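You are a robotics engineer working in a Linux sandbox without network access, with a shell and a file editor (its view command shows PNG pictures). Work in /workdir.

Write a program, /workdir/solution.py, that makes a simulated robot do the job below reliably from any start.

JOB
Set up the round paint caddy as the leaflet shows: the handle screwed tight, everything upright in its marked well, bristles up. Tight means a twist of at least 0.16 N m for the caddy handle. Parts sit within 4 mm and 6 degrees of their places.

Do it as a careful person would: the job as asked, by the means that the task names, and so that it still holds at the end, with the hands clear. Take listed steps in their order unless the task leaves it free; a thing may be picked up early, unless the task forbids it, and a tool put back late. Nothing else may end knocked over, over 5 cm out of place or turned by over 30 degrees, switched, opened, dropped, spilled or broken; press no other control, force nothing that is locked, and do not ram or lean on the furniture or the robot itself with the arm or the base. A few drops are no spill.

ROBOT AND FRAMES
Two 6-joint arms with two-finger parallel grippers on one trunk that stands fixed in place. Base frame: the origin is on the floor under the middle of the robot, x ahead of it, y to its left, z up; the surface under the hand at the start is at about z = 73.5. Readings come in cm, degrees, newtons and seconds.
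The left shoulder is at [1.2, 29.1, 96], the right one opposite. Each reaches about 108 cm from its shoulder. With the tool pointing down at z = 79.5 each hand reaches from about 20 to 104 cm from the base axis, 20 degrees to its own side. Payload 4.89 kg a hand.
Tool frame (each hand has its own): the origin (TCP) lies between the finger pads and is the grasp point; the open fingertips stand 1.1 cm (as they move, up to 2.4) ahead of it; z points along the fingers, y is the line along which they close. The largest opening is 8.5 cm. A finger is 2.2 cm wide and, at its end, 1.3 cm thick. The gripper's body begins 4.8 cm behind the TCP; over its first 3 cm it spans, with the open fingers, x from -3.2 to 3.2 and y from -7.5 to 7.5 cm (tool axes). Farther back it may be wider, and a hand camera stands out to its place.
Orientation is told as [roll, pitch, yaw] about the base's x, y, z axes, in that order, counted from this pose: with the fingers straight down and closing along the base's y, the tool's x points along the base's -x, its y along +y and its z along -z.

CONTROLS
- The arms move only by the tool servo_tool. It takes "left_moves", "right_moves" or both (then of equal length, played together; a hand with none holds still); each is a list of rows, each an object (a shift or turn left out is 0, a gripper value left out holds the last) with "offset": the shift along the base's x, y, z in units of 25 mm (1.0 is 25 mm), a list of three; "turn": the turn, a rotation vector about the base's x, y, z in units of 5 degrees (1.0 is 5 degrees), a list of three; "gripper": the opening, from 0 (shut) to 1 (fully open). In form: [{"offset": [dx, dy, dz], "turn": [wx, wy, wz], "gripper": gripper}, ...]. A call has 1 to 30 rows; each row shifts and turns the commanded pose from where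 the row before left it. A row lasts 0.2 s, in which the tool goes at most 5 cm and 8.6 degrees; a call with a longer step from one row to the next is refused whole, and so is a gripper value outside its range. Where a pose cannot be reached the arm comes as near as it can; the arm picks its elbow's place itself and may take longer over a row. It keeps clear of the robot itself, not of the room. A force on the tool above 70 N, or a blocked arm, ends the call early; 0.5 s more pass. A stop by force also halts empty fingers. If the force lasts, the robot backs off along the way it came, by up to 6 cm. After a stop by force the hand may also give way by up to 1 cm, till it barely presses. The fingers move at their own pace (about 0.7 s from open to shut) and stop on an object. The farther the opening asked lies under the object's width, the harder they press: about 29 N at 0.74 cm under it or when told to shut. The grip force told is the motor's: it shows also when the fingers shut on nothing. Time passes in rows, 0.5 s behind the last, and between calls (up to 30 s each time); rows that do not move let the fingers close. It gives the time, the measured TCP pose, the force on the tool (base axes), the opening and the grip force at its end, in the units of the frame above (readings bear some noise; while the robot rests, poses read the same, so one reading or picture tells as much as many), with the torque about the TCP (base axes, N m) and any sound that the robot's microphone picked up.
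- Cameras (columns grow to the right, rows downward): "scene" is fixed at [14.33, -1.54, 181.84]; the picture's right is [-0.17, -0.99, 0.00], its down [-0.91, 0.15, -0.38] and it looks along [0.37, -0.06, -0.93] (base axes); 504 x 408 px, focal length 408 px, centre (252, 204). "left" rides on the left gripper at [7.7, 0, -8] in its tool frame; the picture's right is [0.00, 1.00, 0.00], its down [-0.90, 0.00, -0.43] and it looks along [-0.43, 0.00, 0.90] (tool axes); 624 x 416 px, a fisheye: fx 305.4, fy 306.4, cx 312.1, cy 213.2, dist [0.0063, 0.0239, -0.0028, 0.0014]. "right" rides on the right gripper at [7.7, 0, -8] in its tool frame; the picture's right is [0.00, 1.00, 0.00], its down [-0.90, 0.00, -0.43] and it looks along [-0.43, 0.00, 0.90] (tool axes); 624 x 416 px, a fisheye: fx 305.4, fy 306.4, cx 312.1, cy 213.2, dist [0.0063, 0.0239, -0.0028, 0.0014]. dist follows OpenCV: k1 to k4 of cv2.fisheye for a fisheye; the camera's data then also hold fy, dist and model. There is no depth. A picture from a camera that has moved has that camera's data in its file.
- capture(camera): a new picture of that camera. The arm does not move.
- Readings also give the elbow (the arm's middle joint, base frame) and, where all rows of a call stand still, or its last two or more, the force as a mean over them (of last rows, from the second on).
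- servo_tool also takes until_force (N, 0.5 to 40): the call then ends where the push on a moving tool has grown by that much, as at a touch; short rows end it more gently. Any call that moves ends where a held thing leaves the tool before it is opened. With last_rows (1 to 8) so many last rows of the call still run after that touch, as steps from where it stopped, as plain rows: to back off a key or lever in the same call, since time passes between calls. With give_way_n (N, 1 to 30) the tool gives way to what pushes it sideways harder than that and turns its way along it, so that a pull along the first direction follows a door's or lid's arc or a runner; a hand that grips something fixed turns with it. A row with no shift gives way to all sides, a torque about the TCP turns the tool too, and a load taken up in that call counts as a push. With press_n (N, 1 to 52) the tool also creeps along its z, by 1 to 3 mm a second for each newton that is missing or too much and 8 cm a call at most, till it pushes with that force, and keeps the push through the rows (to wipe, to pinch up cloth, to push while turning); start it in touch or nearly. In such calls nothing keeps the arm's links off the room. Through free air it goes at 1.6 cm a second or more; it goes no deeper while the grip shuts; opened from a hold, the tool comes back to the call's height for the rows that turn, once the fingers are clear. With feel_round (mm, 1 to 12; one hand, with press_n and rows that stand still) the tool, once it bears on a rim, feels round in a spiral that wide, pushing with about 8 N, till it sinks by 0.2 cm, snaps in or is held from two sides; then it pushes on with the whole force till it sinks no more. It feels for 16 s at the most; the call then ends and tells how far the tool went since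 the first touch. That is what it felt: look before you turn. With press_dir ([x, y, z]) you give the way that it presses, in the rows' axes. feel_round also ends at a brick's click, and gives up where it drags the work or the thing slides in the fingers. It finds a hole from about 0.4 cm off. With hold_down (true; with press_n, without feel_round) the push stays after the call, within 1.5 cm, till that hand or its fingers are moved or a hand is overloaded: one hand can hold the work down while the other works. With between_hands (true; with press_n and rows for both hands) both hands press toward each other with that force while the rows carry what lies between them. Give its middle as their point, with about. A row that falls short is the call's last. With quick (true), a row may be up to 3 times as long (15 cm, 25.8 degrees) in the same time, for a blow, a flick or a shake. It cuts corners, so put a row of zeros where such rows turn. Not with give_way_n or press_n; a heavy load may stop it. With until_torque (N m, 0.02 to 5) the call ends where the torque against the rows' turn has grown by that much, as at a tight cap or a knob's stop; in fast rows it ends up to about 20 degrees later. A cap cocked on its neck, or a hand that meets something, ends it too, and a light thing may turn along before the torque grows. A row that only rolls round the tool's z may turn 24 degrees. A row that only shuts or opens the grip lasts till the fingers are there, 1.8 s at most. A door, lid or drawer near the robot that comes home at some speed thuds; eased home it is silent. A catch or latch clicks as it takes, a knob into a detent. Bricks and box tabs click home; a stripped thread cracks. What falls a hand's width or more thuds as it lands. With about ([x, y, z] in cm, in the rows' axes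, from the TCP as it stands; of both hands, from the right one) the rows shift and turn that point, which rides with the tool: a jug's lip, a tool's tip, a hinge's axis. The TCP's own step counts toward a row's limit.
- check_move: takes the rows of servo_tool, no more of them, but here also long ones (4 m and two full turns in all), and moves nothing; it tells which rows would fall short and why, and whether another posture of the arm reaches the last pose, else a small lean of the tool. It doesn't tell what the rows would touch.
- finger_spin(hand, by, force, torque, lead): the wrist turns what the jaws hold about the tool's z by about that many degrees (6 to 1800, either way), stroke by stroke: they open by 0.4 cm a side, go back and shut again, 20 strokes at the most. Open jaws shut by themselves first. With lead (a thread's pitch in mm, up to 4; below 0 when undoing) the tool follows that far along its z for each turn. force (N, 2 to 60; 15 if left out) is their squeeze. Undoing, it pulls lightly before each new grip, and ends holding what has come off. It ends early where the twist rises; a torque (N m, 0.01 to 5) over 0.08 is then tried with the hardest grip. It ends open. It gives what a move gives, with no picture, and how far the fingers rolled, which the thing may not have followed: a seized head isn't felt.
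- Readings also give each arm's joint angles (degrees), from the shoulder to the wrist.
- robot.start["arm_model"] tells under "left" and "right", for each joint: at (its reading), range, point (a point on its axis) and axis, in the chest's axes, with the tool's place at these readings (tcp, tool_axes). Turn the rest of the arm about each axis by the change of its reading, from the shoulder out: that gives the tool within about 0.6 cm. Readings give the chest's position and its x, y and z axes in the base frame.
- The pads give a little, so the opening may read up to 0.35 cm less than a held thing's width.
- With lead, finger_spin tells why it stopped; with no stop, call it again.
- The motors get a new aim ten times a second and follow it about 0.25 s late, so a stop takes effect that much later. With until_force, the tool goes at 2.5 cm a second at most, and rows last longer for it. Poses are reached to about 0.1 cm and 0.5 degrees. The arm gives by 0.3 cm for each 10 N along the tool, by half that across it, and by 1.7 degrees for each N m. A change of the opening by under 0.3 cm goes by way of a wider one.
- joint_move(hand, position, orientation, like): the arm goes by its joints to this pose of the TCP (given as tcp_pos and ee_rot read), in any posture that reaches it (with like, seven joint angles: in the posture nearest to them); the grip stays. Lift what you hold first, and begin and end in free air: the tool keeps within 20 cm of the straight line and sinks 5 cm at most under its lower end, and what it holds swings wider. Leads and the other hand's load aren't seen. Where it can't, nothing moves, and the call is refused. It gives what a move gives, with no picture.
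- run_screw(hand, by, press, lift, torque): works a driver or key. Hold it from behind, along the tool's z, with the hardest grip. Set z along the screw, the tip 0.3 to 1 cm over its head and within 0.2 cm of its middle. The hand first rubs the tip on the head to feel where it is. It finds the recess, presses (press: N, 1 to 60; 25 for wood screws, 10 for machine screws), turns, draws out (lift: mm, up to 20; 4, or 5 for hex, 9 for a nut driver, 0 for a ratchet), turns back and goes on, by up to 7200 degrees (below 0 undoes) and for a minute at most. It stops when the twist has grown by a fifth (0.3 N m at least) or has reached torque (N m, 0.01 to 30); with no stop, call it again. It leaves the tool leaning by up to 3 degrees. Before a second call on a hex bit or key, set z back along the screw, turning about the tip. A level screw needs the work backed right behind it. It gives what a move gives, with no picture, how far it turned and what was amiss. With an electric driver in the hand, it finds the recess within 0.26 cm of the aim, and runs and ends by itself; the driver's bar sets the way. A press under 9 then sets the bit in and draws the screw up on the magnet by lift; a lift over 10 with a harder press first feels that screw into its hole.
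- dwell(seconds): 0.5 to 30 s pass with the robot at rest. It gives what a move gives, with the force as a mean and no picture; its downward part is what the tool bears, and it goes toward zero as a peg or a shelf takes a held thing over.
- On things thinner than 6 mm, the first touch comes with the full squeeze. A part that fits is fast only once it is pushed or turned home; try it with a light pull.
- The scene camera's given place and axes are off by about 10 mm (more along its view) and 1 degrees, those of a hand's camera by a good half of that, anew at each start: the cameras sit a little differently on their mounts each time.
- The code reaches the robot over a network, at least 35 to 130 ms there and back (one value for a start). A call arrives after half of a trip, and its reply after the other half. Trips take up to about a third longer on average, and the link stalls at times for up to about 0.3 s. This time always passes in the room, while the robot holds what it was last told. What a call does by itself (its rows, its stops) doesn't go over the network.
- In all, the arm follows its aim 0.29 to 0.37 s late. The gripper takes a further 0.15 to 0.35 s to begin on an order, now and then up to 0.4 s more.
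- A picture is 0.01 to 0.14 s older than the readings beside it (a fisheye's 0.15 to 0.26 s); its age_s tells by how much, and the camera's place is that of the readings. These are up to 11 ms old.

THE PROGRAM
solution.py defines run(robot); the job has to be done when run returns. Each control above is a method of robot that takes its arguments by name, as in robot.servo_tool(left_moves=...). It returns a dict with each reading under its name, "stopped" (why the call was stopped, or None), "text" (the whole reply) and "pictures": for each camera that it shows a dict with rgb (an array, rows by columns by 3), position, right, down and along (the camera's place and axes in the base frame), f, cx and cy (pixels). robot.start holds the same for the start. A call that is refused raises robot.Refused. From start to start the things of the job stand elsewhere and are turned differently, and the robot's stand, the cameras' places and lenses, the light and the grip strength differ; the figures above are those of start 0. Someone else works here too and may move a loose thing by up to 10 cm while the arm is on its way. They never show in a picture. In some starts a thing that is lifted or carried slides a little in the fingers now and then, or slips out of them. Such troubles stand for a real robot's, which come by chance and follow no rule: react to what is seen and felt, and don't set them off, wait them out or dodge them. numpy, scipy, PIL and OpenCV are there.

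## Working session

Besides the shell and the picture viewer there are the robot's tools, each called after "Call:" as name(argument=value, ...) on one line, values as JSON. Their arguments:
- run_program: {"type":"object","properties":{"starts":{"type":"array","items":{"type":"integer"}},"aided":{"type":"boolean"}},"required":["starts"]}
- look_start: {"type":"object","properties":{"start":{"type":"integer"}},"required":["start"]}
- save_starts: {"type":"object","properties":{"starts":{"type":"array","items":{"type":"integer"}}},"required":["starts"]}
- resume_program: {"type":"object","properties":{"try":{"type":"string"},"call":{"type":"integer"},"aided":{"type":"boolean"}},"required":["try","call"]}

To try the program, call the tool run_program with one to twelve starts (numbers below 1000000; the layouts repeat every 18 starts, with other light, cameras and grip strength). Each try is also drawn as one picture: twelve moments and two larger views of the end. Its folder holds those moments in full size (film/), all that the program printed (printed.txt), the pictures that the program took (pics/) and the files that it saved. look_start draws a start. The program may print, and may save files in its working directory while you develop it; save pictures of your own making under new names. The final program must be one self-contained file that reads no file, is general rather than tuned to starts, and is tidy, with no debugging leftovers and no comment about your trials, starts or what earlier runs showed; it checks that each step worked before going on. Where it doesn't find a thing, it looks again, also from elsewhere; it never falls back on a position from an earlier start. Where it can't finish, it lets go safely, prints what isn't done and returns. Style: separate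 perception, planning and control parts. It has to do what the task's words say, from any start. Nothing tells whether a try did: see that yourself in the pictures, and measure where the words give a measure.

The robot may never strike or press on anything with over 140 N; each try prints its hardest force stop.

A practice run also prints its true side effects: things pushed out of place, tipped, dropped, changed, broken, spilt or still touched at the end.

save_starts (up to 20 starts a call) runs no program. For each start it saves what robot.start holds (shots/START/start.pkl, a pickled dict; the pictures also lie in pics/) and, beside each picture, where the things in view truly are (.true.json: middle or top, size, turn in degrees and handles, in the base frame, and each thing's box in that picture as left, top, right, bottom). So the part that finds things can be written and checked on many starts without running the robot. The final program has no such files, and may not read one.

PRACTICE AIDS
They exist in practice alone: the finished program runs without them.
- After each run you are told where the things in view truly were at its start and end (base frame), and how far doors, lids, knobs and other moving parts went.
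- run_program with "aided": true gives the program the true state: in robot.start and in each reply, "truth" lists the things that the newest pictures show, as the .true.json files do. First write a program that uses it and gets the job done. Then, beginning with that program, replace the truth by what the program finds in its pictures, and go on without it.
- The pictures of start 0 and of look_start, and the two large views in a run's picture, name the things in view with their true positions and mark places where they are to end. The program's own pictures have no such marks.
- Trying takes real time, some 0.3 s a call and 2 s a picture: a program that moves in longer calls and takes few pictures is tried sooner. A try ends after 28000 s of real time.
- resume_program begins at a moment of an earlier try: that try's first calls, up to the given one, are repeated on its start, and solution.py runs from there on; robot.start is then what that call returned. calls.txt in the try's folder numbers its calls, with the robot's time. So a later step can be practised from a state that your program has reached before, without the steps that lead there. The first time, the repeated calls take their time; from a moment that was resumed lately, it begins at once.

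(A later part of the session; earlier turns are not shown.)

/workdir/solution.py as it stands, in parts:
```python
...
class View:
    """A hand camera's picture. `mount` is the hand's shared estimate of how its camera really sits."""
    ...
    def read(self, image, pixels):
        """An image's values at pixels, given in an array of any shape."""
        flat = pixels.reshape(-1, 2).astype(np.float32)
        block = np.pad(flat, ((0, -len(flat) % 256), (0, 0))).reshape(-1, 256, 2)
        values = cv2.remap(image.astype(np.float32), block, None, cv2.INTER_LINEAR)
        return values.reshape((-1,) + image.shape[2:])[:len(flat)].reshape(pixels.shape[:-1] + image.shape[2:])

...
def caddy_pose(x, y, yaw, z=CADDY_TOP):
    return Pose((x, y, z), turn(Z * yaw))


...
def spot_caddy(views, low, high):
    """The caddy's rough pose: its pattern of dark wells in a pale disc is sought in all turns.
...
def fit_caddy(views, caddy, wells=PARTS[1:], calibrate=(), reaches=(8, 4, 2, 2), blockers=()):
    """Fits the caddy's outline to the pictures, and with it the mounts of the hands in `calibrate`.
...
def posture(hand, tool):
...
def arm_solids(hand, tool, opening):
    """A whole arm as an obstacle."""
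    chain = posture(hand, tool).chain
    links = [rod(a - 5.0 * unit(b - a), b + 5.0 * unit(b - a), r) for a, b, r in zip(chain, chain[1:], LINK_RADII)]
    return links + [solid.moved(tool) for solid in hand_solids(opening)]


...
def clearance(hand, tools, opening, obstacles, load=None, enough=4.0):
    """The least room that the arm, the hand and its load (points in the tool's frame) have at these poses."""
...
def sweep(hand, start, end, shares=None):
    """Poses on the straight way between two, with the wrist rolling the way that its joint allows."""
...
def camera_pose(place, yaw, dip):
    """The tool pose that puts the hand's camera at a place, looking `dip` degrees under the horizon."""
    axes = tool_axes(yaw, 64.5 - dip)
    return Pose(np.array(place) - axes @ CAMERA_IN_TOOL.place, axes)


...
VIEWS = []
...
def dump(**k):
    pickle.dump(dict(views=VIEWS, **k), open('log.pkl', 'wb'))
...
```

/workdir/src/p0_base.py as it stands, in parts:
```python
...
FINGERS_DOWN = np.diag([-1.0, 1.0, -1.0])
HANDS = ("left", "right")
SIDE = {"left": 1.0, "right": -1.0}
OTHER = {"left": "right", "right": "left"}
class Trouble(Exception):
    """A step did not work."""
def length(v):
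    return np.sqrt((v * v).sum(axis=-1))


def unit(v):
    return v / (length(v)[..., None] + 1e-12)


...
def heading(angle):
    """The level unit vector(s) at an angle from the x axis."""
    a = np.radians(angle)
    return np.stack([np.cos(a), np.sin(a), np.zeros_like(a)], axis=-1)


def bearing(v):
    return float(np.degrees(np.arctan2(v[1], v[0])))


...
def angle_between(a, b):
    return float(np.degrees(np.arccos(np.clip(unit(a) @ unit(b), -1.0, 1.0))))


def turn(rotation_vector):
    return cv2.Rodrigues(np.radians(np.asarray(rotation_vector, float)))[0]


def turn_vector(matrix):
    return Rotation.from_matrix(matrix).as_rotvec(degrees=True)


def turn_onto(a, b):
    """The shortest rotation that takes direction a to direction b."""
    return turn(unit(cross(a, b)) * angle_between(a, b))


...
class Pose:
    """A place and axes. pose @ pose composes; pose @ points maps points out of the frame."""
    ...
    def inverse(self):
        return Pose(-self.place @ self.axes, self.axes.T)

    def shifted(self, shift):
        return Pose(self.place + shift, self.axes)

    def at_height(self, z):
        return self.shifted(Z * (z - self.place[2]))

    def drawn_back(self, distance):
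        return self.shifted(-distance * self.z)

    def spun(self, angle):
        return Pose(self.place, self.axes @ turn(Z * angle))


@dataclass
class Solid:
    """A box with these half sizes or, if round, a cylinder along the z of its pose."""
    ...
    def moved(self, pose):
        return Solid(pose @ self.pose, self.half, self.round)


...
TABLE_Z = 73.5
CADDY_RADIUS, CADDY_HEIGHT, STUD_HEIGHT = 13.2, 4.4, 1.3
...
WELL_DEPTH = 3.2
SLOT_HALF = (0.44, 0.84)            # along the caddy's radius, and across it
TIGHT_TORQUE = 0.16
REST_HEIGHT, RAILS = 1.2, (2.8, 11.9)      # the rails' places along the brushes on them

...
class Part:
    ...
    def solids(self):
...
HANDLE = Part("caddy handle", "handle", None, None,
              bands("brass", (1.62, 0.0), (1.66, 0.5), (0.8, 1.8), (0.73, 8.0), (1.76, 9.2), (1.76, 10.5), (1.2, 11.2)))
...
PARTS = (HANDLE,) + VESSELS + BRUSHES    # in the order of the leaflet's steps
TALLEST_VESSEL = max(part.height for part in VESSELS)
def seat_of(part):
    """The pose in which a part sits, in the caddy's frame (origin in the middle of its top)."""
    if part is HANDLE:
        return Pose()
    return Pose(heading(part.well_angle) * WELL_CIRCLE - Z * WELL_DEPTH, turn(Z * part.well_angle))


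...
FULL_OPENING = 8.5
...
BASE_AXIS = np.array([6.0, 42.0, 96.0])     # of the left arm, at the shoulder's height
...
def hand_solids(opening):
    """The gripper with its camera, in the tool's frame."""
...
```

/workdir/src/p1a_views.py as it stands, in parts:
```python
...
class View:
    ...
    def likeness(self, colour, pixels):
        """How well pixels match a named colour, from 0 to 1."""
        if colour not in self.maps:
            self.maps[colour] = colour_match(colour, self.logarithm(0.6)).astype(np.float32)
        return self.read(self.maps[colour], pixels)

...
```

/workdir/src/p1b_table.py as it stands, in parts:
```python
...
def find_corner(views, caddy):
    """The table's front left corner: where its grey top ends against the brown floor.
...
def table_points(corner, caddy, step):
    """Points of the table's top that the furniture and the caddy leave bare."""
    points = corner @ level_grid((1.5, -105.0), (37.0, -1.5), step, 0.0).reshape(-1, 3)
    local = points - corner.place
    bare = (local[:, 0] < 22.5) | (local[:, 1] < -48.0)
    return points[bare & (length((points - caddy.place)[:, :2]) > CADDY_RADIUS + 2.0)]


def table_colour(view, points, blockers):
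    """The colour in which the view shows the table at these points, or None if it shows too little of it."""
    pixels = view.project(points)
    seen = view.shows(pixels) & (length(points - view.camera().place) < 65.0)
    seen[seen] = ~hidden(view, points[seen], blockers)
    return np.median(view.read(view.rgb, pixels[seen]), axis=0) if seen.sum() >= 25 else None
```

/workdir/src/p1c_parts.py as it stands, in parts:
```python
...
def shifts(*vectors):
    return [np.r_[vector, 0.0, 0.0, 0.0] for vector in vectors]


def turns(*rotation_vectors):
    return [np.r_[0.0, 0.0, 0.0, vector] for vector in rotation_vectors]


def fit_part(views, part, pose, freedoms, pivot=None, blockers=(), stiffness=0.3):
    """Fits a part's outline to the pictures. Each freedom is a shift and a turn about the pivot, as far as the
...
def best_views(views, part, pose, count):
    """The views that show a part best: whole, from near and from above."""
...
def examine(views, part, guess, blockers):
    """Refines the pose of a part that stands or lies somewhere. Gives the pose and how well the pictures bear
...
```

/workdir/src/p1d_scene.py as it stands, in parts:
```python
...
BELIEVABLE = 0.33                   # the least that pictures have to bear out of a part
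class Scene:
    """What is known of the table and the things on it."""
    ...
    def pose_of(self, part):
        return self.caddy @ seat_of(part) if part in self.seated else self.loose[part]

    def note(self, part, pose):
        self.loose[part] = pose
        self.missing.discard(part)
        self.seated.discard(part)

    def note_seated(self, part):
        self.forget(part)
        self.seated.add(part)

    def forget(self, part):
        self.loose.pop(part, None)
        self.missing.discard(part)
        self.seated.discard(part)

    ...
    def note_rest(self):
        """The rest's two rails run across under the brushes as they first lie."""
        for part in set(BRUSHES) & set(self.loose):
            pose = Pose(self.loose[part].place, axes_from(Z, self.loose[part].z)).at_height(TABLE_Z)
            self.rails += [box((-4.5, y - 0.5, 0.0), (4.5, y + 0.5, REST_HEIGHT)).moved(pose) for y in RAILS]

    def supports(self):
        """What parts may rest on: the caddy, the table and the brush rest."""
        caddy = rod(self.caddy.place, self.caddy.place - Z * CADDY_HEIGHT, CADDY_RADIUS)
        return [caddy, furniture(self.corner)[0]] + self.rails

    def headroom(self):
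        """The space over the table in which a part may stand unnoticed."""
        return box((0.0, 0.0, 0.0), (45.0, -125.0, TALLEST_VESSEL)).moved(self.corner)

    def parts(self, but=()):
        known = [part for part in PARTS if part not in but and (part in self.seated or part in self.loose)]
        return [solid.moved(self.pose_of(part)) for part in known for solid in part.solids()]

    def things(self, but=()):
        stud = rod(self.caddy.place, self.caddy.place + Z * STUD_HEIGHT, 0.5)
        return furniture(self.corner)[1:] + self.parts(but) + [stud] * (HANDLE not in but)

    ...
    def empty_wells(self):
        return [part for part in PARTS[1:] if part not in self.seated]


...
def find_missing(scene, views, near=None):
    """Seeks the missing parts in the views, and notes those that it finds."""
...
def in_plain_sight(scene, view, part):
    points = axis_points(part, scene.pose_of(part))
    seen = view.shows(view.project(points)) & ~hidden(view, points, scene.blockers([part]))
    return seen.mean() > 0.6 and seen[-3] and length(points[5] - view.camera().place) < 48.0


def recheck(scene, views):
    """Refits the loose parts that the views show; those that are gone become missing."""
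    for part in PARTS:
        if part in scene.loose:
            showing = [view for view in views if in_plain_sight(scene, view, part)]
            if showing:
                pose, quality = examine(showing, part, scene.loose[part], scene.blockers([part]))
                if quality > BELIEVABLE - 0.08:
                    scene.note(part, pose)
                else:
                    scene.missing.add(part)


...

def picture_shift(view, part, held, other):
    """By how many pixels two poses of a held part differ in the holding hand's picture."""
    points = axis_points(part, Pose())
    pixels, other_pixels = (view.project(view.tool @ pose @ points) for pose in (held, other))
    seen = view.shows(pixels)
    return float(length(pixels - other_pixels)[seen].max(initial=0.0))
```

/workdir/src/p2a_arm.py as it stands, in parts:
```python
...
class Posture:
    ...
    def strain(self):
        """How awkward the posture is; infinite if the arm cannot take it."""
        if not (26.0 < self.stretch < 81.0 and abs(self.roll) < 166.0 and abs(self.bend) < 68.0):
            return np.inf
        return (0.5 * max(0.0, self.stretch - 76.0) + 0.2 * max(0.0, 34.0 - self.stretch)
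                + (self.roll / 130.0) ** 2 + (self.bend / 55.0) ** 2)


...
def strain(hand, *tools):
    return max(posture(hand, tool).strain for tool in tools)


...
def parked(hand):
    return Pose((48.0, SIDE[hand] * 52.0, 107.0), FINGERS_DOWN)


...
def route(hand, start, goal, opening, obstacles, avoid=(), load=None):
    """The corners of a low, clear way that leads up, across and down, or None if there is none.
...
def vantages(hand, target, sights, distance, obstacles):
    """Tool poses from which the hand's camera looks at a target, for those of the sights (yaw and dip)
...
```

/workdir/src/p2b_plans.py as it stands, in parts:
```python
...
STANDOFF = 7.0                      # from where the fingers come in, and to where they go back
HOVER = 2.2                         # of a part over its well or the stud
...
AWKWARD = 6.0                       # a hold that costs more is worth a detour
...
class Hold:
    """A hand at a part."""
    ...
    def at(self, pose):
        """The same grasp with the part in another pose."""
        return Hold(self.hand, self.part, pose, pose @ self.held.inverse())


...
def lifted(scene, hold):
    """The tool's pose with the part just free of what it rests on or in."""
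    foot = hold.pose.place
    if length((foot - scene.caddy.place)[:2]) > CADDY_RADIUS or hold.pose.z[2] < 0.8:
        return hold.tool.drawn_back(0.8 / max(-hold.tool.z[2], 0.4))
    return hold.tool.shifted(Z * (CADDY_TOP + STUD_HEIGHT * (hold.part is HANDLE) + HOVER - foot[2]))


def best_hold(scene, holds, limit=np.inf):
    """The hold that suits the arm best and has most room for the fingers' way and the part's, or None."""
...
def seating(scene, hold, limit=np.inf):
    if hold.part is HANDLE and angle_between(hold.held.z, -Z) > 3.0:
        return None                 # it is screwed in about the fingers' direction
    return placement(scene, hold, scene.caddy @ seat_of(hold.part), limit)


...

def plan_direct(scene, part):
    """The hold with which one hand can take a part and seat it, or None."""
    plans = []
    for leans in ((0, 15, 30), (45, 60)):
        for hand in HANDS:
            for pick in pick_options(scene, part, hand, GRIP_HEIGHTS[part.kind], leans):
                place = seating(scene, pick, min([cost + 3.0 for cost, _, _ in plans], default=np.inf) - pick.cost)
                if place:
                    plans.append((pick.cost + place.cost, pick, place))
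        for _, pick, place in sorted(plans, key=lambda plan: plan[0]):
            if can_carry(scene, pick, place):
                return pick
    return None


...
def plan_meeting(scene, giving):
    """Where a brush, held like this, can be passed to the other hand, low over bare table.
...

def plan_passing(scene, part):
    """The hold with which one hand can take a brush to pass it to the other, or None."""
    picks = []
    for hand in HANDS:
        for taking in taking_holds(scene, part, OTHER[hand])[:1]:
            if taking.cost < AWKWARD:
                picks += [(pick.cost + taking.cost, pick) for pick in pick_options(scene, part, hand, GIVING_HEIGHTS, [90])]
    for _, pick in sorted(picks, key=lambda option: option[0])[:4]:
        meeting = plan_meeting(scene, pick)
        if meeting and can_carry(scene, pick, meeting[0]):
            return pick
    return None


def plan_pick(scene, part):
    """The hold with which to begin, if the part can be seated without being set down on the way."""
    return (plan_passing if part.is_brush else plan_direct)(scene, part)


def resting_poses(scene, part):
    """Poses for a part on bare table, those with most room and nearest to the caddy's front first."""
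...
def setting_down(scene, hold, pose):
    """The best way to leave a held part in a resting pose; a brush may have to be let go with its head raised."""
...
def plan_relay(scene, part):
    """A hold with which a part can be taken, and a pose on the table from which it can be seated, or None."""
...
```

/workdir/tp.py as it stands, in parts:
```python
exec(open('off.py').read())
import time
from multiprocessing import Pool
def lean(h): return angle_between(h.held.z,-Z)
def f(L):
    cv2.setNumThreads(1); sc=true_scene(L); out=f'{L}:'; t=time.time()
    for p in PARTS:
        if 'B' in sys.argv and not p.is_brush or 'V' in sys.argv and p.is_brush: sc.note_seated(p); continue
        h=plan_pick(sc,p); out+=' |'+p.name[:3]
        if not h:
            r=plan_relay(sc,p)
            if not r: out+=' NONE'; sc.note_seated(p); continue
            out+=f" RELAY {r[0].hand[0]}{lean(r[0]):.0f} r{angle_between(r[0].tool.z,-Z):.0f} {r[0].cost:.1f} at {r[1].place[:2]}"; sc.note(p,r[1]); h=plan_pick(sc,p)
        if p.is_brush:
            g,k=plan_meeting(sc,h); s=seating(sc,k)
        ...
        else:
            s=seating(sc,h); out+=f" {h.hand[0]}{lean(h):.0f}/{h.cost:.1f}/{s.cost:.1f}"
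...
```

```bash
cd /workdir
python3 - <<'E'
p='/workdir/src/p2b_plans.py'; s=open(p).read()
s=s.replace('''def plan_direct(scene, part):
    """The hold with which one hand can take a part and seat it, or None."""
    plans = []
''','''def plan_direct(scene, part, limit):
    """The hold with which one hand can take a part and seat it, or None."""
    plans = []
''')
s=s.replace("min([cost + 3.0 for cost, _, _ in plans], default=np.inf) - pick.cost)","min([cost + 3.0 for cost, _, _ in plans] + [limit]) - pick.cost)")
s=s.replace("def plan_passing(scene, part):","def plan_passing(scene, part, limit):").replace("if taking.cost < AWKWARD:","if taking.cost < limit:")
s=s.replace("def plan_pick(scene, part):","def plan_pick(scene, part, limit=AWKWARD):").replace("else plan_direct)(scene, part)","else plan_direct)(scene, part, limit)")
s+='''

def plan_transfer(scene, part):
    """The next move of a part: the hold that takes it, and the pose to leave it in, or None for its seat."""
    pick = plan_pick(scene, part)
    transfer = (pick, None) if pick else plan_relay(scene, part) or (plan_pick(scene, part, 100.0), None)
    if not transfer[0]:
        raise Trouble(f"no hand can take the {part.name} where it is")
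    return transfer


def plan_showing(scene, hold):
    """Where to hold a part so that the other hand sees it from the side. Gives the two tool poses."""
    hand, watcher = hold.hand, OTHER[hold.hand]
    obstacles = scene.things([hold.part]) + scene.supports() + [scene.headroom()]
    across = -90.0 * SIDE[watcher]
    for aside, swing, half in product((20.0, 8.0, -4.0), (0.0, -25.0, 25.0), (0.0, 180.0)):
        foot = (scene.corner.place[0] + 9.0, scene.caddy.place[1] + SIDE[hand] * aside, TABLE_Z + TALLEST_VESSEL + 3.0)
        shown = hold.at(Pose(foot).spun(across + swing + half - bearing(hold.held.axes[1])))
        if strain(hand, shown.tool) < 2.5 and clearance(hand, [shown.tool], hold.width, obstacles, hold.load) > 2.0:
            sights = product((across + swing, across + swing - 25.0, across + swing + 25.0), (25.0, 40.0))
            others = obstacles + arm_solids(hand, shown.tool, hold.width)
            for tool in vantages(watcher, shown.pose @ (Z * 3.0), sights, 24.0, others):
                return shown.tool, tool
    raise Trouble(f"the {hold.part.name} cannot be shown to the other hand")
'''
open(p,'w').write(s)
E
cat > src/p3a_robot.py <<'E'


# ======================================================================================
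# Control: moves and readings
# ======================================================================================

ROW_SHIFT, ROW_TURN, MOST_ROWS = 2.5, 5.0, 30


class Arm:
    """One arm. It keeps count of the commanded pose, from which the robot counts each row."""

    def __init__(self, body, hand):
        self.body, self.hand = body, hand
        self.mount = np.zeros(6)
        self.aim = self.tool
        self.hold = None            # on the part that it carries
        self.sighted = None         # how its own camera last saw that part: its pose and the share that fitted

    def reading(self, name):
        return np.array(self.body.state[f"{self.hand}_{name}"], float)

    @property
    def tool(self):
        angles = Rotation.from_euler("xyz", self.reading("ee_rot"), degrees=True)
        return Pose(self.reading("tcp_pos"), angles.as_matrix() @ FINGERS_DOWN)

    @property
    def opening(self):
        return float(self.reading("opening"))

    def carried(self):
        """The part in the fingers, as solids in the room."""
        return [solid.moved(self.tool @ self.hold.held) for solid in self.hold.part.solids()] if self.hold else []

    def play(self, rows, **options):
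        """Plays rows. Gives the reason if the robot stopped early."""
        for first in range(0, len(rows), MOST_ROWS):
            stopped = self.body.call("servo_tool", **{f"{self.hand}_moves": rows[first:first + MOST_ROWS]}, **options)
            if not stopped and first + MOST_ROWS >= len(rows) and length(self.tool.place - self.aim.place) > 1.2:
                stopped = "the arm fell short"
            if stopped:
                self.aim = self.tool
                return stopped
        return None

    def rows_to(self, goal, stride):
        """Rows for a straight way that begins and ends gently; `stride` is the longest row."""
        way = [self.aim] + sweep(self.hand, self.aim, goal)
        turned = sum(length(turn_vector(b.axes @ a.axes.T)) for a, b in zip(way, way[1:]))
        count = max(length(goal.place - self.aim.place) / stride, turned / min(7.5, 3.0 * stride))
        speeds = np.ones(1) if count < 0.5 else np.r_[0.4, np.ones(int(np.ceil(count - 0.8))), 0.4]
        rows = []
        for pose in sweep(self.hand, self.aim, goal, np.cumsum(speeds) / speeds.sum()):
            rows.append({"offset": ((pose.place - self.aim.place) / ROW_SHIFT).tolist(),
                         "turn": (turn_vector(pose.axes @ self.aim.axes.T) / ROW_TURN).tolist()})
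            self.aim = pose
        return rows

    def move(self, *goals, stride=4.0, opening=None, **options):
        """Goes through the goals, pausing at each corner. Gives the reason if the robot stopped early."""
        rows = [row for goal in goals for row in self.rows_to(goal, stride) + [{}]][:-1]
        if opening is not None:
            rows[0]["gripper"] = opening / FULL_OPENING
        return self.play(rows, **options)

    def settle(self, goal, point=(0.0, 0.0, 0.0)):
        """Moves to a goal in free air and corrects until a point that rides with the tool is in its place."""
        for _ in range(4):
            if length(self.tool @ point - goal @ point) < 0.07 and angle_between(self.tool.x, goal.x) < 0.8:
                self.aim = goal
                return
            self.aim = self.tool
            self.move(goal, stride=1.5)

    def grip(self, opening):
        self.play([{"gripper": float(np.clip(opening / FULL_OPENING, 0.0, 1.0))}])

    def spin(self, angle, torque):
        """Screws on what the fingers hold. Gives whether the twist rose to the torque."""
        self.body.call("finger_spin", hand=self.hand, by=angle, force=20.0, torque=torque, lead=np.sign(angle) * 1.0)
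        self.aim = self.tool
        return "rose to the torque" in self.body.state["text"]

    def look(self):
        self.body.call("dwell", seconds=0.5)
        picture = self.body.robot.capture(camera=self.hand)["pictures"][self.hand]
        other = self.body.arms[OTHER[self.hand]]
        other_hand = [solid.moved(other.tool) for solid in hand_solids(other.opening)]
        return View(picture, self.hand, self.tool, self.opening, self.mount, other_hand)


class Body:
    """The robot with its latest readings."""

    def __init__(self, robot):
        self.robot, self.state = robot, robot.start
        self.arms = {hand: Arm(self, hand) for hand in HANDS}

    def call(self, control, **arguments):
        try:
            self.state = getattr(self.robot, control)(**arguments)
        except self.robot.Refused as refusal:
            for arm in self.arms.values():
                arm.aim = arm.tool
            raise Trouble(f"{control} was refused: {refusal}") from refusal
        return self.state["stopped"]
E
cat > src/p3b_skills.py <<'E'


# ======================================================================================
# Control: skills
# ======================================================================================

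SCREWING_TORQUE = 0.22              # N m; tight is 0.16
NUDGES = [np.zeros(3)] + [heading(angle) * size for size, angles in (
    (0.0, [0]), (0.17, [0, 180, 90, 270]), (0.3, [45, 225, 135, 315])) for angle in angles]


class Worker:
    """Moves the arms among the things of a scene, and keeps the scene up to date."""

    def __init__(self, body, scene):
        self.arms, self.scene = body.arms, scene
        self.table_colours = {}
        self.last_seen = {}         # part: the place around which to seek it

    def other(self, arm):
        return self.arms[OTHER[arm.hand]]

    # ---- looking

    def balance(self, view):
        scene = self.scene
        blockers = scene.blockers() + view.other_hand + self.arms[view.hand].carried()
        colour = table_colour(view, table_points(scene.corner, scene.caddy, 1.5), blockers)
        if colour is not None:
            self.table_colours[view.hand] = colour
        if view.hand in self.table_colours:
            view.balance(self.table_colours[view.hand])
        return view

    def look(self, arm):
        return self.balance(arm.look())

    def look_around(self, target, count, distance=30.0):
        """Pictures of a place from several sides, taken with the free hand that is nearer to it."""
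        views = []
        for hand in sorted(HANDS, key=lambda hand: -SIDE[hand] * target[1]):
            arm = self.arms[hand]
            if not arm.hold and len(views) < count:
                self.park(self.other(arm))
                sights = [(yaw, dip) for dip in (62, 80, 45) for yaw in (0, 50, -50, 95, -95)]
                for tool in vantages(hand, target, sights, distance, self.obstacles(arm)):
                    if len(views) < count and self.way(arm, tool, FULL_OPENING):
                        self.travel(arm, tool, FULL_OPENING)
                        views.append(self.look(arm))
        return views

    # ---- moving

    def obstacles(self, arm):
        other = self.other(arm)
        return (self.scene.things() + self.scene.supports() + arm_solids(other.hand, other.tool, other.opening)
                + other.carried())

    def way(self, arm, goal, opening):
        """The corners of a clear way to the goal, or None."""
        avoid = [] if arm.hold and not self.scene.missing else [self.scene.headroom()]
        terms = (opening, self.obstacles(arm), avoid, arm.hold.load if arm.hold else None)
        way = route(arm.hand, arm.aim, goal, *terms)
        for stop in (Pose((52.0, SIDE[arm.hand] * 25.0, 110.0), FINGERS_DOWN), parked(arm.hand)):
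            if not way:
                legs = route(arm.hand, arm.aim, stop, *terms), route(arm.hand, stop, goal, *terms)
                way = legs[0] + legs[1] if all(legs) else None
        return way

    def travel(self, arm, goal, opening=None):
        way = self.way(arm, goal, arm.opening if opening is None else opening)
        if not way:
            raise Trouble(f"the {arm.hand} hand has no clear way")
        corners = [b for a, b in zip([arm.aim] + way, way) if not same_pose(a, b)]
        self.go(arm, *(corners or [goal]), stride=2.5 if arm.hold else 4.0, opening=opening)

    def go(self, arm, *goals, **options):
        stopped = arm.move(*goals, **options)
        self.check_load(arm)
        if stopped:
            raise Trouble(f"the {arm.hand} hand was stopped: {stopped}")

    def park(self, arm):
        if not arm.hold and not same_pose(arm.aim, parked(arm.hand)):
            self.travel(arm, parked(arm.hand))

    # ---- holding

    def check_load(self, arm):
        if arm.hold and arm.opening < 0.3:
            part, pose = arm.hold.part, arm.tool @ arm.hold.held
            arm.hold = None
            self.lose(part, pose @ (Z * part.height / 2))
            raise Trouble(f"the {part.name} slipped out of the fingers")

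    def lose(self, part, place):
        self.scene.forget(part)
        self.scene.missing.add(part)
        self.last_seen[part] = place

    def close_on(self, arm, hold):
        """Comes in along the fingers and shuts them on a part. It backs out if they meet anything else."""
        standoff = hold.tool.drawn_back(STANDOFF)
        arm.settle(standoff)
        arm.move(hold.tool.drawn_back(0.8), stride=0.5, until_force=4.0)
        if length(arm.tool.place - hold.tool.place) < 1.1:
            arm.settle(hold.tool.drawn_back(0.8))
            arm.move(hold.tool, stride=0.2, until_force=4.0)
        if length(arm.tool.place - hold.tool.place) < 0.35:
            arm.grip(0.0)
            if max(0.3, hold.width - 0.6) < arm.opening < hold.width + 0.4:
                arm.hold = Hold(arm.hand, hold.part, hold.pose, arm.tool)
                return
            arm.grip(hold.opening)
        arm.move(standoff, stride=1.5)
        raise Trouble(f"the fingers did not get hold of the {hold.part.name}")

    def release(self, arm, hold):
        """Lets go of a part and backs away from it."""
        arm.grip(hold.opening)
        arm.hold = None
        self.go(arm, arm.aim.drawn_back(STANDOFF), stride=1.5)

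    def sight_load(self, arm, view):
        """Notes how the hand's own camera sees its load, to tell later whether it has slid."""
        arm.sighted = fit_held([view], arm.hold.part, view.tool, arm.hold.held, SMALL_SLACK, self.scene.blockers())

    def has_slid(self, arm, view):
        part, (before, share_before) = arm.hold.part, arm.sighted
        now, share = fit_held([view], part, view.tool, before, SMALL_SLACK, self.scene.blockers())
        return share < 0.65 * share_before or picture_shift(view, part, before, now) > 2.5

    def measure_load(self, arm, side_view):
        """Finds anew how a part sits in the fingers, from the hand's own picture and one from the side."""
        hold, view = arm.hold, self.look(arm)
        held, share = locate_held([view, side_view], hold.part, view.tool, hold.held, self.scene.blockers())
        if share < 0.35:
            raise Trouble(f"the {hold.part.name} cannot be made out in the fingers")
        arm.hold = Hold(arm.hand, hold.part, view.tool @ held, view.tool)
        self.sight_load(arm, view)

    def show_load(self, arm):
        """Lets the other hand look at the load from the side."""
        other = self.other(arm)
        shown, watching = plan_showing(self.scene, arm.hold)
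        self.travel(arm, shown)
        self.travel(other, watching, FULL_OPENING)
        self.measure_load(arm, self.look(other))
        self.park(other)

    # ---- the steps of a transfer

    def pick(self, plan):
        arm, part, scene = self.arms[plan.hand], plan.part, self.scene
        self.park(self.other(arm))
        self.travel(arm, plan.tool.drawn_back(STANDOFF), plan.opening)
        self.last_seen[part] = plan.pose @ (Z * part.height / 2)
        recheck(scene, [self.look(arm)], part)
        if part in scene.missing:
            raise Trouble(f"the {part.name} is no longer where it was")
        pose = scene.loose[part]
        hold = Hold(arm.hand, part, pose, pose @ plan.pose.inverse() @ plan.tool)
        if not best_hold(scene, [hold]):
            raise Trouble(f"there is no room for the fingers at the {part.name}")
        self.close_on(arm, hold)
        scene.forget(part)
        self.sight_load(arm, self.look(arm))
        self.go(arm, lifted(scene, hold), stride=0.6)

    def pass_over(self, giver):
        """Passes a brush to the other hand. Gives that arm."""
        taker, meeting = self.other(giver), plan_meeting(self.scene, giver.hold)
        if not meeting:
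            raise Trouble(f"the {giver.hold.part.name} cannot be passed to the other hand")
        give, take = meeting
        self.travel(giver, give.tool)
        self.travel(taker, take.tool.drawn_back(STANDOFF), take.opening)
        self.measure_load(giver, self.look(taker))
        pose = giver.tool @ giver.hold.held
        self.close_on(taker, Hold(taker.hand, take.part, pose, pose @ give.pose.inverse() @ take.tool))
        giver.grip(4.5)
        giver.hold = None
        self.go(giver, giver.aim.drawn_back(STANDOFF + 1.5), stride=1.5)
        self.check_load(taker)
        self.measure_load(taker, self.look(giver))
        self.park(giver)
        return taker

    def set_down(self, arm, pose):
        part, place = arm.hold.part, setting_down(self.scene, arm.hold, pose)
        if not place:
            raise Trouble(f"the {part.name} cannot be set down there")
        self.travel(arm, place.tool.shifted(Z * HOVER))
        if not part.is_brush and self.has_slid(arm, self.look(arm)):
            self.show_load(arm)
            return self.set_down(arm, pose)
        arm.move(place.tool.shifted(-0.2 * Z), stride=0.15, until_force=3.0)
        self.check_load(arm)
        self.scene.note(part, pose)
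        self.last_seen[part] = pose @ (Z * part.height / 2)
        self.release(arm, place)
        recheck(self.scene, [self.look(arm)], part)

    def hover_over_seat(self, arm):
        """Brings the load over its seat, and makes sure of where both are. Gives the hold at the seat."""
        scene = self.scene
        for _ in range(5):
            place = seating(scene, arm.hold)
            if not place:
                break
            self.travel(arm, lifted(scene, place))
            view = self.look(arm)
            before = scene.caddy
            if not track_caddy(scene, view, arm.carried()):
                self.find_caddy()
            elif self.has_slid(arm, view):
                self.show_load(arm)
            else:
                return arm.hold.at(scene.caddy @ before.inverse() @ place.pose)
        raise Trouble(f"the {arm.hold.part.name} cannot be brought over its place")

    def find_caddy(self):
        if not relocate_caddy(self.scene, self.look_around(self.scene.caddy.place, 3, 36.0)):
            raise Trouble("the caddy cannot be found again")
        for arm in self.arms.values():
            self.park(arm)

    def lower(self, arm, seat, depth):
        """Lowers the load gently through the last `depth` to the tool pose `seat`. Gives how far above it it ends."""
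        arm.settle(seat.shifted(Z * (depth + 0.5)), arm.hold.held.place)
        rows = arm.rows_to(seat.shifted(Z * (depth - 0.6)), 0.1) + arm.rows_to(seat, 0.25 if depth > 2.0 else 0.1)
        stopped, left = arm.play(rows, until_force=3.0), depth
        while stopped and 0.25 < (arm.tool.place - seat.place)[2] < left - 0.35:
            left = (arm.tool.place - seat.place)[2]
            stopped = arm.move(arm.aim.at_height(seat.place[2]), stride=0.15, until_force=4.0)
        self.check_load(arm)
        return (arm.tool.place - seat.place)[2]

    def insert(self, arm):
        """Lowers the load into its well or onto the stud; where it bears on the rim, it is lifted and tried anew."""
        part = arm.hold.part
        depth, enough = (STUD_HEIGHT, 0.85) if part is HANDLE else (WELL_DEPTH, 1.2)
        for attempt, nudge in enumerate(NUDGES):
            if attempt == 2:
                self.show_load(arm)
            place = self.hover_over_seat(arm)
            if self.lower(arm, place.tool.shifted(nudge @ place.pose.axes.T), depth) < enough:
                return place
            self.go(arm, lifted(self.scene, place), stride=1.0)
        raise Trouble(f"the {part.name} does not go into its place")

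    def seat(self, arm):
        """Puts the load in its place, lets go, and looks whether it sits there."""
        part, scene = arm.hold.part, self.scene
        place = self.insert(arm)
        scene.note_seated(part)
        if part is HANDLE:
            arm.hold = None
            tight = any(arm.spin(1800.0, SCREWING_TORQUE) for _ in range(4))
            self.go(arm, Pose(arm.aim.place, place.tool.axes).drawn_back(STANDOFF), stride=2.0)
            if not tight:
                self.lose(part, scene.caddy.place)
                raise Trouble("the handle does not get tight")
        else:
            self.release(arm, place)
        if not sits_well(scene, [self.look(arm)], part):
            if not sits_well(scene, self.look_around(place.pose @ (Z * part.height / 2), 3, 24.0), part):
                self.lose(part, place.pose.place)
                raise Trouble(f"the {part.name} does not sit in its place")

    def put_away(self, arm):
        """Leaves the load on bare table."""
        for pose in resting_poses(self.scene, arm.hold.part):
            if arm.hold and setting_down(self.scene, arm.hold, pose):
                try:
                    self.set_down(arm, pose)
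                except Trouble as trouble:
                    print(f"Setting down: {trouble}.")
E
cat > src/p4_job.py <<'E'


# ======================================================================================
# The job
# ======================================================================================

OVERVIEWS = (((-4, 27, 36), 0, 84), ((-24, 20, 32), 0, 58), ((-22, 42, 34), 0, 62))
CLOSE_UPS = (((-11, 0, 20), 0, 60), ((-8, -10, 24), 60, 58), ((-8, 10, 24), -60, 58))


def survey_poses(hand, caddy, sights):
    """Tool poses for sights that are given for the left camera: its place from the caddy, its yaw and its dip."""
    mirror = np.array([1.0, SIDE[hand], 1.0])
    for offset, yaw, dip in sights:
        tool = camera_pose(caddy.place + offset * mirror, yaw * SIDE[hand], dip)
        inward = unit((BASE_AXIS * mirror - tool.place) * (1.0, 1.0, 0.0)) * np.sign(posture(hand, tool).stretch - 50.0)
        nearer = (tool.shifted(inward * distance) for distance in np.arange(0.0, 20.0, 2.0))
        yield from [tool for tool in nearer if strain(hand, tool) < np.inf][:1]


def first_look(body):
    """Finds the caddy and the table from above the things. Gives the scene and the pictures."""
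    for arm in body.arms.values():
        arm.move(arm.aim.at_height(max(arm.aim.place[2], 107.0)), parked(arm.hand), opening=FULL_OPENING)
    arm, views = body.arms["left"], []
    for place in ((52, 8, 114), (52, -14, 114), (46, 26, 116), (58, -2, 120)):
        arm.move(camera_pose(place, 0, 68))
        views.append(arm.look())
        caddy, match = spot_caddy(views[-1:], (42, -35), (98, 35))
        if match > 0.5:
            for tool in survey_poses("left", caddy, OVERVIEWS):
                arm.move(tool)
                views.append(arm.look())
            corner, contrast = find_corner(views, caddy)
            if contrast > 0.08:
                return Scene(corner, caddy), views
    raise Trouble("the caddy and the table's edges cannot be made out")


def survey(worker, views):
    """Looks at the table with both hands, calibrates their cameras on the caddy and finds the parts."""
    scene = worker.scene
    for count, (hand, sights) in enumerate((("left", CLOSE_UPS), ("right", OVERVIEWS[::-1] + CLOSE_UPS)), 1):
        arm = worker.arms[hand]
        worker.park(worker.other(arm))
        for tool in survey_poses(hand, scene.caddy, sights):
            if worker.way(arm, tool, FULL_OPENING):
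                worker.travel(arm, tool)
                views.append(arm.look())
        scene.caddy, share = fit_caddy(views, scene.caddy, calibrate=HANDS[:count], reaches=(20, 14, 8, 5, 3, 2))
    if share < 0.6:
        raise Trouble("the caddy does not look the same in all pictures")
    scene.corner = find_corner([view for view in views if view.hand == "left"], scene.caddy)[0]
    views = [worker.balance(view) for view in views]
    find_missing(scene, views)
    recheck(scene, views)
    scene.note_rest()


def seek(worker, part):
    """Looks for a missing part around where it was last, then over the whole table."""
    scene = worker.scene
    places = [scene.corner @ (16.0, y, 3.0) for y in (-60.0, -88.0, -32.0, -108.0, -12.0)]
    if part in worker.last_seen:
        near = np.r_[worker.last_seen[part][:2], TABLE_Z + 3.0]
        places = [near] + sorted(places, key=lambda place: length(place - near))
    for place in places:
        views = worker.look_around(place, 4)
        recheck(scene, views)
        find_missing(scene, views, place)
        if part not in scene.missing:
            return
    raise Trouble(f"the {part.name} cannot be found")


def install(worker, part):
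    """Brings one part to its place, whatever happens to it on the way."""
    scene = worker.scene
    for _ in range(10):
        try:
            if part in scene.missing:
                seek(worker, part)
            pick, resting = plan_transfer(scene, part)
            worker.pick(pick)
            arm = worker.arms[pick.hand]
            if resting:
                worker.set_down(arm, resting)
            else:
                worker.seat(worker.pass_over(arm) if part.is_brush else arm)
                return
        except Trouble as trouble:
            print(f"Trying again: {trouble}.")
            empty_hands(worker)
    raise Trouble(f"the {part.name} could not be put in its place")


def empty_hands(worker):
    for arm in worker.arms.values():
        if arm.hold:
            worker.park(worker.other(arm))
            worker.put_away(arm)


def misplaced(worker):
    """Looks the caddy over from several sides. Gives the parts that do not sit in their wells."""
    scene = worker.scene
    views = worker.look_around(scene.caddy.place + 3.0 * Z, 5, 32.0)
    return [part for part in PARTS[1:] if not sits_well(scene, views, part)]


def run(robot):
    body, worker = Body(robot), None
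    try:
        scene, views = first_look(body)
        worker = Worker(body, scene)
        survey(worker, views)
        for _ in range(3):
            for part in PARTS:
                if part not in scene.seated:
                    install(worker, part)
            for part in misplaced(worker):
                worker.lose(part, scene.pose_of(part).place)
            if not scene.missing:
                break
    except Trouble as trouble:
        print(f"Giving up: {trouble}.")
    if worker:
        try:
            empty_hands(worker)
            for arm in body.arms.values():
                worker.park(arm)
        except Trouble as trouble:
            print(f"The hands could not be parked: {trouble}.")
    undone = [part.name for part in PARTS if not worker or part not in worker.scene.seated]
    print(f"Not done: {', '.join(undone)}." if undone else "The caddy is set up.")
E
python3 - <<'E'
p='/workdir/src/p1d_scene.py'; s=open(p).read()
old=s[s.index("def recheck("):s.index("def picture_shift")]
new='''def recheck(scene, views, wanted=None):
    """Refits the loose parts that the views show, and in any case the wanted one; those that are gone become
    missing."""
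    for part in PARTS:
        if part in scene.loose:
            showing = [view for view in views if part is wanted or in_plain_sight(scene, view, part)]
            if showing:
                pose, quality = examine(showing, part, scene.loose[part], scene.blockers([part]))
                if quality > BELIEVABLE - 0.08:
                    scene.note(part, pose)
                else:
                    scene.missing.add(part)


def track_caddy(scene, view, in_the_way):
    """Refits the caddy in a picture from near. Gives whether it is still about where it was."""
    pose, share = fit_caddy([view], scene.caddy, scene.empty_wells(), blockers=scene.parts() + in_the_way)
    if share > 0.6:
        scene.caddy = pose
    return share > 0.6


def relocate_caddy(scene, views):
    """Seeks the caddy around its last place. Gives whether it was found."""
    before = scene.caddy
    rough, _ = spot_caddy(views, before.place[:2] - 13.0, before.place[:2] + 13.0)
    for guess in (before, rough, caddy_pose(*rough.place[:2], bearing(before.x))):
        scene.caddy = guess
        pose, share = fit_caddy(views, guess, scene.empty_wells(), reaches=(14, 8, 5, 3, 2), blockers=scene.parts())
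        if share > 0.6:
            scene.caddy = pose
            return True
    scene.caddy = before
    return False


def seat_error(scene, views, part):
    """How far a part is from its seat, how far it leans, and how well the pictures bear that out."""
    seat, blockers = scene.caddy @ seat_of(part), scene.blockers([part])
    views = best_views(views, part, seat, 3)
    freedoms = shifts(Z * 1.0) + turns(4.0 * X, 4.0 * Y) * part.is_brush + shifts(0.3 * X, 0.3 * Y) * (len(views) > 1)
    pose, share = fit_part(views, part, seat, freedoms, seat.place + Z * WELL_DEPTH / 2, blockers)
    quality = share * likeness(views, part, pose.place[None], pose.z[None], blockers)[0]
    return length(pose.place - seat.place), angle_between(pose.z, Z), quality


def sits_well(scene, views, part):
    offset, lean, quality = seat_error(scene, views, part)
    return quality > 0.2 and offset < 0.45 and lean < 6.0


SMALL_SLACK = (0.25, 0.25, 2.0)


def fit_held(views, part, tool, held, slack, blockers):
    """Refits a part that is between the pads, where it can slide and swing about the line along which they close.
    `held` is its pose in the tool's frame; `slack` tells how far it may be off across and along the fingers, and
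    how far it may have swung. Gives its new pose in that frame and the share of its outline that fits."""
    freedoms = shifts(tool.x * slack[0], tool.z * slack[1]) + turns(tool.y * slack[2])
    pose, share = fit_part(views, part, tool @ held, freedoms, tool.place, blockers)
    return tool.inverse() @ pose, share


def locate_held(views, part, tool, held, blockers):
    """Like fit_held, for a part that may have slid or swung far."""
    best = fit_held(views, part, tool, held, (0.5, 0.5, 4.0), blockers)
    for swing in (0.0, -12.0, 12.0, -24.0, 24.0, -36.0, 36.0):
        if best[1] < 0.6 or not swing:
            rough, _ = fit_held(views, part, tool, Pose(axes=turn(Y * swing)) @ held, (0.9, 1.6, 7.0), blockers)
            found = fit_held(views, part, tool, rough, SMALL_SLACK, blockers)
            best = found if found[1] > best[1] + 0.03 else best
    return best


'''
s=s.replace(old,new); open(p,'w').write(s)
p='/workdir/src/p0_base.py'; s=open(p).read()
s=s.replace('''@dataclass
class Solid:''','''def same_pose(a, b):
    return length(a.place - b.place) < 0.05 and np.abs(a.axes - b.axes).max() < 0.002


@dataclass
class Solid:''').replace("TIGHT_TORQUE = 0.16\n","")
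open(p,'w').write(s)
E
cat > dev.py <<'E'


import pickle, sys, time, traceback
np.set_printoptions(precision=2, suppress=True, linewidth=200)
LOG = open('log.txt', 'w'); VIEWS = []; STATE = {'n': 0}
def log(*a):
    print(f"[{STATE['n']}]", *a, file=LOG); LOG.flush()
def pk(p): return None if p is None else (p.place, p.axes)
def truth_of(part):
    return next((t for t in STATE.get('truth', []) if all(w in t['name'] for w in part.name.split())), None)
def tr(part):
    t = truth_of(part); return '' if not t else f"TRUE {t['centre']} tilt {t['tilt']} yaw {t['yaw']}"
def rd(arm):
    return f"{arm.hand[0]} {arm.tool.place} {arm.reading('ee_rot')} F{arm.reading('wrist_force')} o{arm.opening}"
def wrap(owner, name, after=None, before=None):
    f = getattr(owner, name) if not isinstance(owner, dict) else owner[name]
    def g(*a, **k):
        if before: before(*a, **k)
        r = f(*a, **k)
        if after: after(r, *a, **k)
        return r
    owner.__setitem__(name, g) if isinstance(owner, dict) else setattr(owner, name, g)
G = globals()
def _call(r, body, control, **k):
    STATE['n'] += 1; STATE['body'] = body
    if 'truth' in body.state: STATE['truth'] = body.state['truth']
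    snd = [l for l in body.state['text'].split('\n') if 'sound' in l.lower() or 'hear' in l.lower()]
    if r or snd or control == 'finger_spin':
        hand = k.get('hand') or ('left' if 'left_moves' in k else 'right')
        log('  stop', control, str(r)[:70], snd, rd(body.arms[hand]), body.state['text'].split('chest axes')[-1][55:300] if control == 'finger_spin' else '')
wrap(Body, 'call', _call)
def _look(view, arm):
    STATE['n'] += 1; w = STATE.get('worker'); sc = w and w.scene
    view.index = len(VIEWS); VIEWS.append((view, dict(tag=sys._getframe(2).f_code.co_name + '/' + sys._getframe(3).f_code.co_name, n=STATE['n'],
        holds={h: (a.hold.part.name, pk(a.hold.held), pk(a.tool)) for h, a in arm.body.arms.items() if a.hold}, other=(pk(arm.body.arms[OTHER[arm.hand]].tool), arm.body.arms[OTHER[arm.hand]].opening),
        scene=sc and dict(corner=pk(sc.corner), caddy=pk(sc.caddy), loose={p.name: pk(q) for p, q in sc.loose.items()}, seated=[p.name for p in sc.seated], missing=[p.name for p in sc.missing]))))
wrap(Arm, 'look', _look)
wrap(Worker, '__init__', lambda r, w, *a: STATE.update(worker=w))
def ix(views): return 'v' + ','.join(str(v.index) for v in views)
def mid(part, pose): return pose @ (Z * part.height / 2)
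wrap(G, 'plan_transfer', lambda r, sc, p: log('PLAN', p.name, r[0].hand, 'lean %.0f cost %.1f' % (angle_between(r[0].held.z, -Z), r[0].cost), 'relay %s' % r[1].place if r[1] else '', 't', STATE['body'].state['clock'], 'cpu %.0f' % time.process_time()))
def _recheck(r, sc, views, wanted=None):
    log(' recheck', ix(views), 'missing', [p.name for p in sc.missing], *(() if not wanted else (mid(wanted, sc.loose[wanted]), 'moved', sc.loose[wanted].place - STATE['was'], 'q %.2f' % STATE['q'][wanted], tr(wanted))))
wrap(G, 'recheck', _recheck, lambda sc, views, wanted=None: STATE.update(was=wanted and sc.loose[wanted].place))
wrap(G, 'examine', lambda r, views, part, *a: STATE.setdefault('q', {}).update({part: r[1]}))
wrap(G, 'find_missing', lambda r, sc, views, near=None: log(' find_missing', ix(views), 'missing', [p.name for p in sc.missing], {p.name: (mid(p, sc.loose[p]).round(1).tolist(), round(sc.loose[p].z[2], 2)) for p in STATE['miss'] if p not in sc.missing and len(STATE['miss']) < 12}), lambda sc, *a: STATE.update(miss=set(sc.missing)))
wrap(G, 'fit_caddy', lambda r, views, caddy, *a, **k: log(' caddy', ix(views), r[0].place[:2], '%.2f' % bearing(r[0].x), 'share %.2f' % r[1]))
def _held(r, views, part, tool, held, slack, blockers=None):
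    log('  held', ix(views), slack if blockers is not None else 'LOCATE', 'foot', r[0].place, 'd', r[0].place - held.place, 'swing %.1f' % turn_vector(turn_onto(held.z, r[0].z))[1], 'share %.2f' % r[1], 'px %.1f' % picture_shift(views[0], part, held, r[0]), 'mid', mid(part, tool @ held), mid(part, tool @ r[0]), tr(part))
wrap(G, 'fit_held', lambda r, views, *a: _held(r, views, *a) if len(views) == 1 else None)
wrap(G, 'locate_held', _held)
wrap(G, 'seat_error', lambda r, sc, views, p: log(' seat', p.name, ix(views), np.array(r), mid(p, sc.pose_of(p)), tr(p)))
wrap(Worker, 'lower', lambda r, w, arm, seat, depth: log(' lower left %.2f' % r, 'err', arm.tool @ arm.hold.held.place - seat @ arm.hold.held.place, rd(arm)))
wrap(Worker, 'close_on', lambda r, w, arm, hold: log(' grip', rd(arm), 'width %.2f' % hold.width, 'err', hold.tool.inverse() @ arm.tool.place))
for _n in ('show_load', 'put_away', 'find_caddy', 'pass_over', 'set_down'):
    wrap(Worker, _n, None, lambda *a, _n=_n: log(_n.upper()))
_print = print
def print(*a, **k):
    _print(*a, **k)
    if 'file' not in k: log('>>>', *a)
_run = run
def run(robot):
    try: _run(robot)
    except BaseException: log(traceback.format_exc()); raise
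    finally:
        log('END t', STATE['body'].state['clock'], 'cpu %.0f' % time.process_time())
        pickle.dump(dict(mounts={h: a.mount for h, a in STATE['body'].arms.items()}, views=[dict(tag=e['tag'], extra=e, hand=v.hand, tool=pk(v.tool), opening=v.opening, gain=v.gain,
            picture=dict(rgb=v.rgb.astype(np.uint8), position=v.nominal.place, right=v.nominal.x, down=v.nominal.y, along=v.nominal.z, f=v.focal[0], fy=v.focal[1], cx=v.centre[0], cy=v.centre[1], dist=v.distortion)) for v, e in VIEWS]), open('log.pkl', 'wb'))
E
cat > build.sh <<'E'
#!/bin/bash
cd /workdir; if [ "$1" = dev ]; then cat src/p*.py dev.py $2 > solution.py; else cat src/p*.py > solution.py; fi; python3 -m py_compile solution.py && wc -l solution.py
E
chmod +x build.sh; ./build.sh dev; python3 -m pyflakes solution.py 2>&1 | head
```

```text
2091 solution.py
python3.13: No module named pyflakes
```

Call:
run_program(starts=[1,0], aided=true)

```text
start 1: the program did not end by itself; ended at 815 s after 331 calls; force stops 0; side effects: stand pearl is still touched; picture: runs/011_start1/film.png
truly, at the start (base frame, cm): round paint caddy middle [70.0, 10.1, 76.3], turned -92.0 degrees; sealed base coat jar middle [57.9, -11.2, 77.2], turned 10.0 degrees; sealed silver glitter bottle middle [57.5, 33.5, 79.3], turned 127.0 degrees; sealed gold glitter bottle middle [59.0, -21.6, 79.3], turned -149.0 degrees; sealed silver metallic bottle middle [65.4, -31.7, 78.6], turned 179.0 degrees; sealed gold metallic bottle middle [65.0, 47.3, 78.6], turned 63.0 degrees; sealed pearl metallic bottle middle [57.5, 41.2, 78.6], turned -107.0 degrees; sealed flake pot middle [68.6, 32.1, 76.8], turned -98.0 degrees; blue mixing beaker middle [65.3, 57.5, 76.3], turned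 -167.0 degrees; fine detail brush middle [85.6, -14.6, 75.1], turned -2.0 degrees; narrow chip brush middle [81.1, -14.4, 75.1], turned -2.0 degrees; wide chip brush middle [74.3, -14.1, 75.1], turned -2.0 degrees; caddy handle middle [64.8, -14.9, 79.1], turned 82.0 degrees; leaflet middle [83.1, 48.2, 86.8], turned -90.0 degrees; little moon picture middle [79.5, -41.5, 79.8], turned -90.0 degrees; brass knob middle [65.0, -39.5, 74.4], turned 90.0 degrees
truly, at the end (base frame, cm): round paint caddy middle [70.0, 10.1, 76.3], turned -92.0 degrees; sealed base coat jar middle [71.7, 19.5, 78.4], turned 60.0 degrees; sealed silver glitter bottle middle [65.9, 18.7, 80.5], turned 107.0 degrees; sealed gold glitter bottle middle [62.0, 15.3, 80.5], turned -122.0 degrees; sealed silver metallic bottle middle [65.4, -31.7, 78.6], turned 179.0 degrees; sealed gold metallic bottle middle [65.0, 47.3, 78.6], turned 63.0 degrees; sealed pearl metallic bottle middle [57.6, 41.1, 78.6], turned -107.0 degrees; sealed flake pot middle [70.4, 0.6, 78.0], turned -111.0 degrees; blue mixing beaker middle [76.0, 2.9, 77.5], turned 141.0 degrees; fine detail brush middle [85.6, -14.6, 75.1], turned -2.0 degrees; narrow chip brush middle [81.1, -14.4, 75.1], turned -2.0 degrees; wide chip brush middle [74.3, -14.1, 75.1], turned -2.0 degrees; caddy handle middle [70.0, 10.1, 83.5], turned 104.0 degrees; leaflet middle [83.1, 48.2, 86.8], turned -90.0 degrees; easel base middle [62.5, -64.0, 76.1], turned -90.0 degrees; easel mast middle [64.0, -50.5, 74.2], turned -90.0 degrees
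Trying again: the mixing beaker is no longer where it was.
Trying again: the mixing beaker is no longer where it was.

start 0: the simulator could not run this start; take another
```

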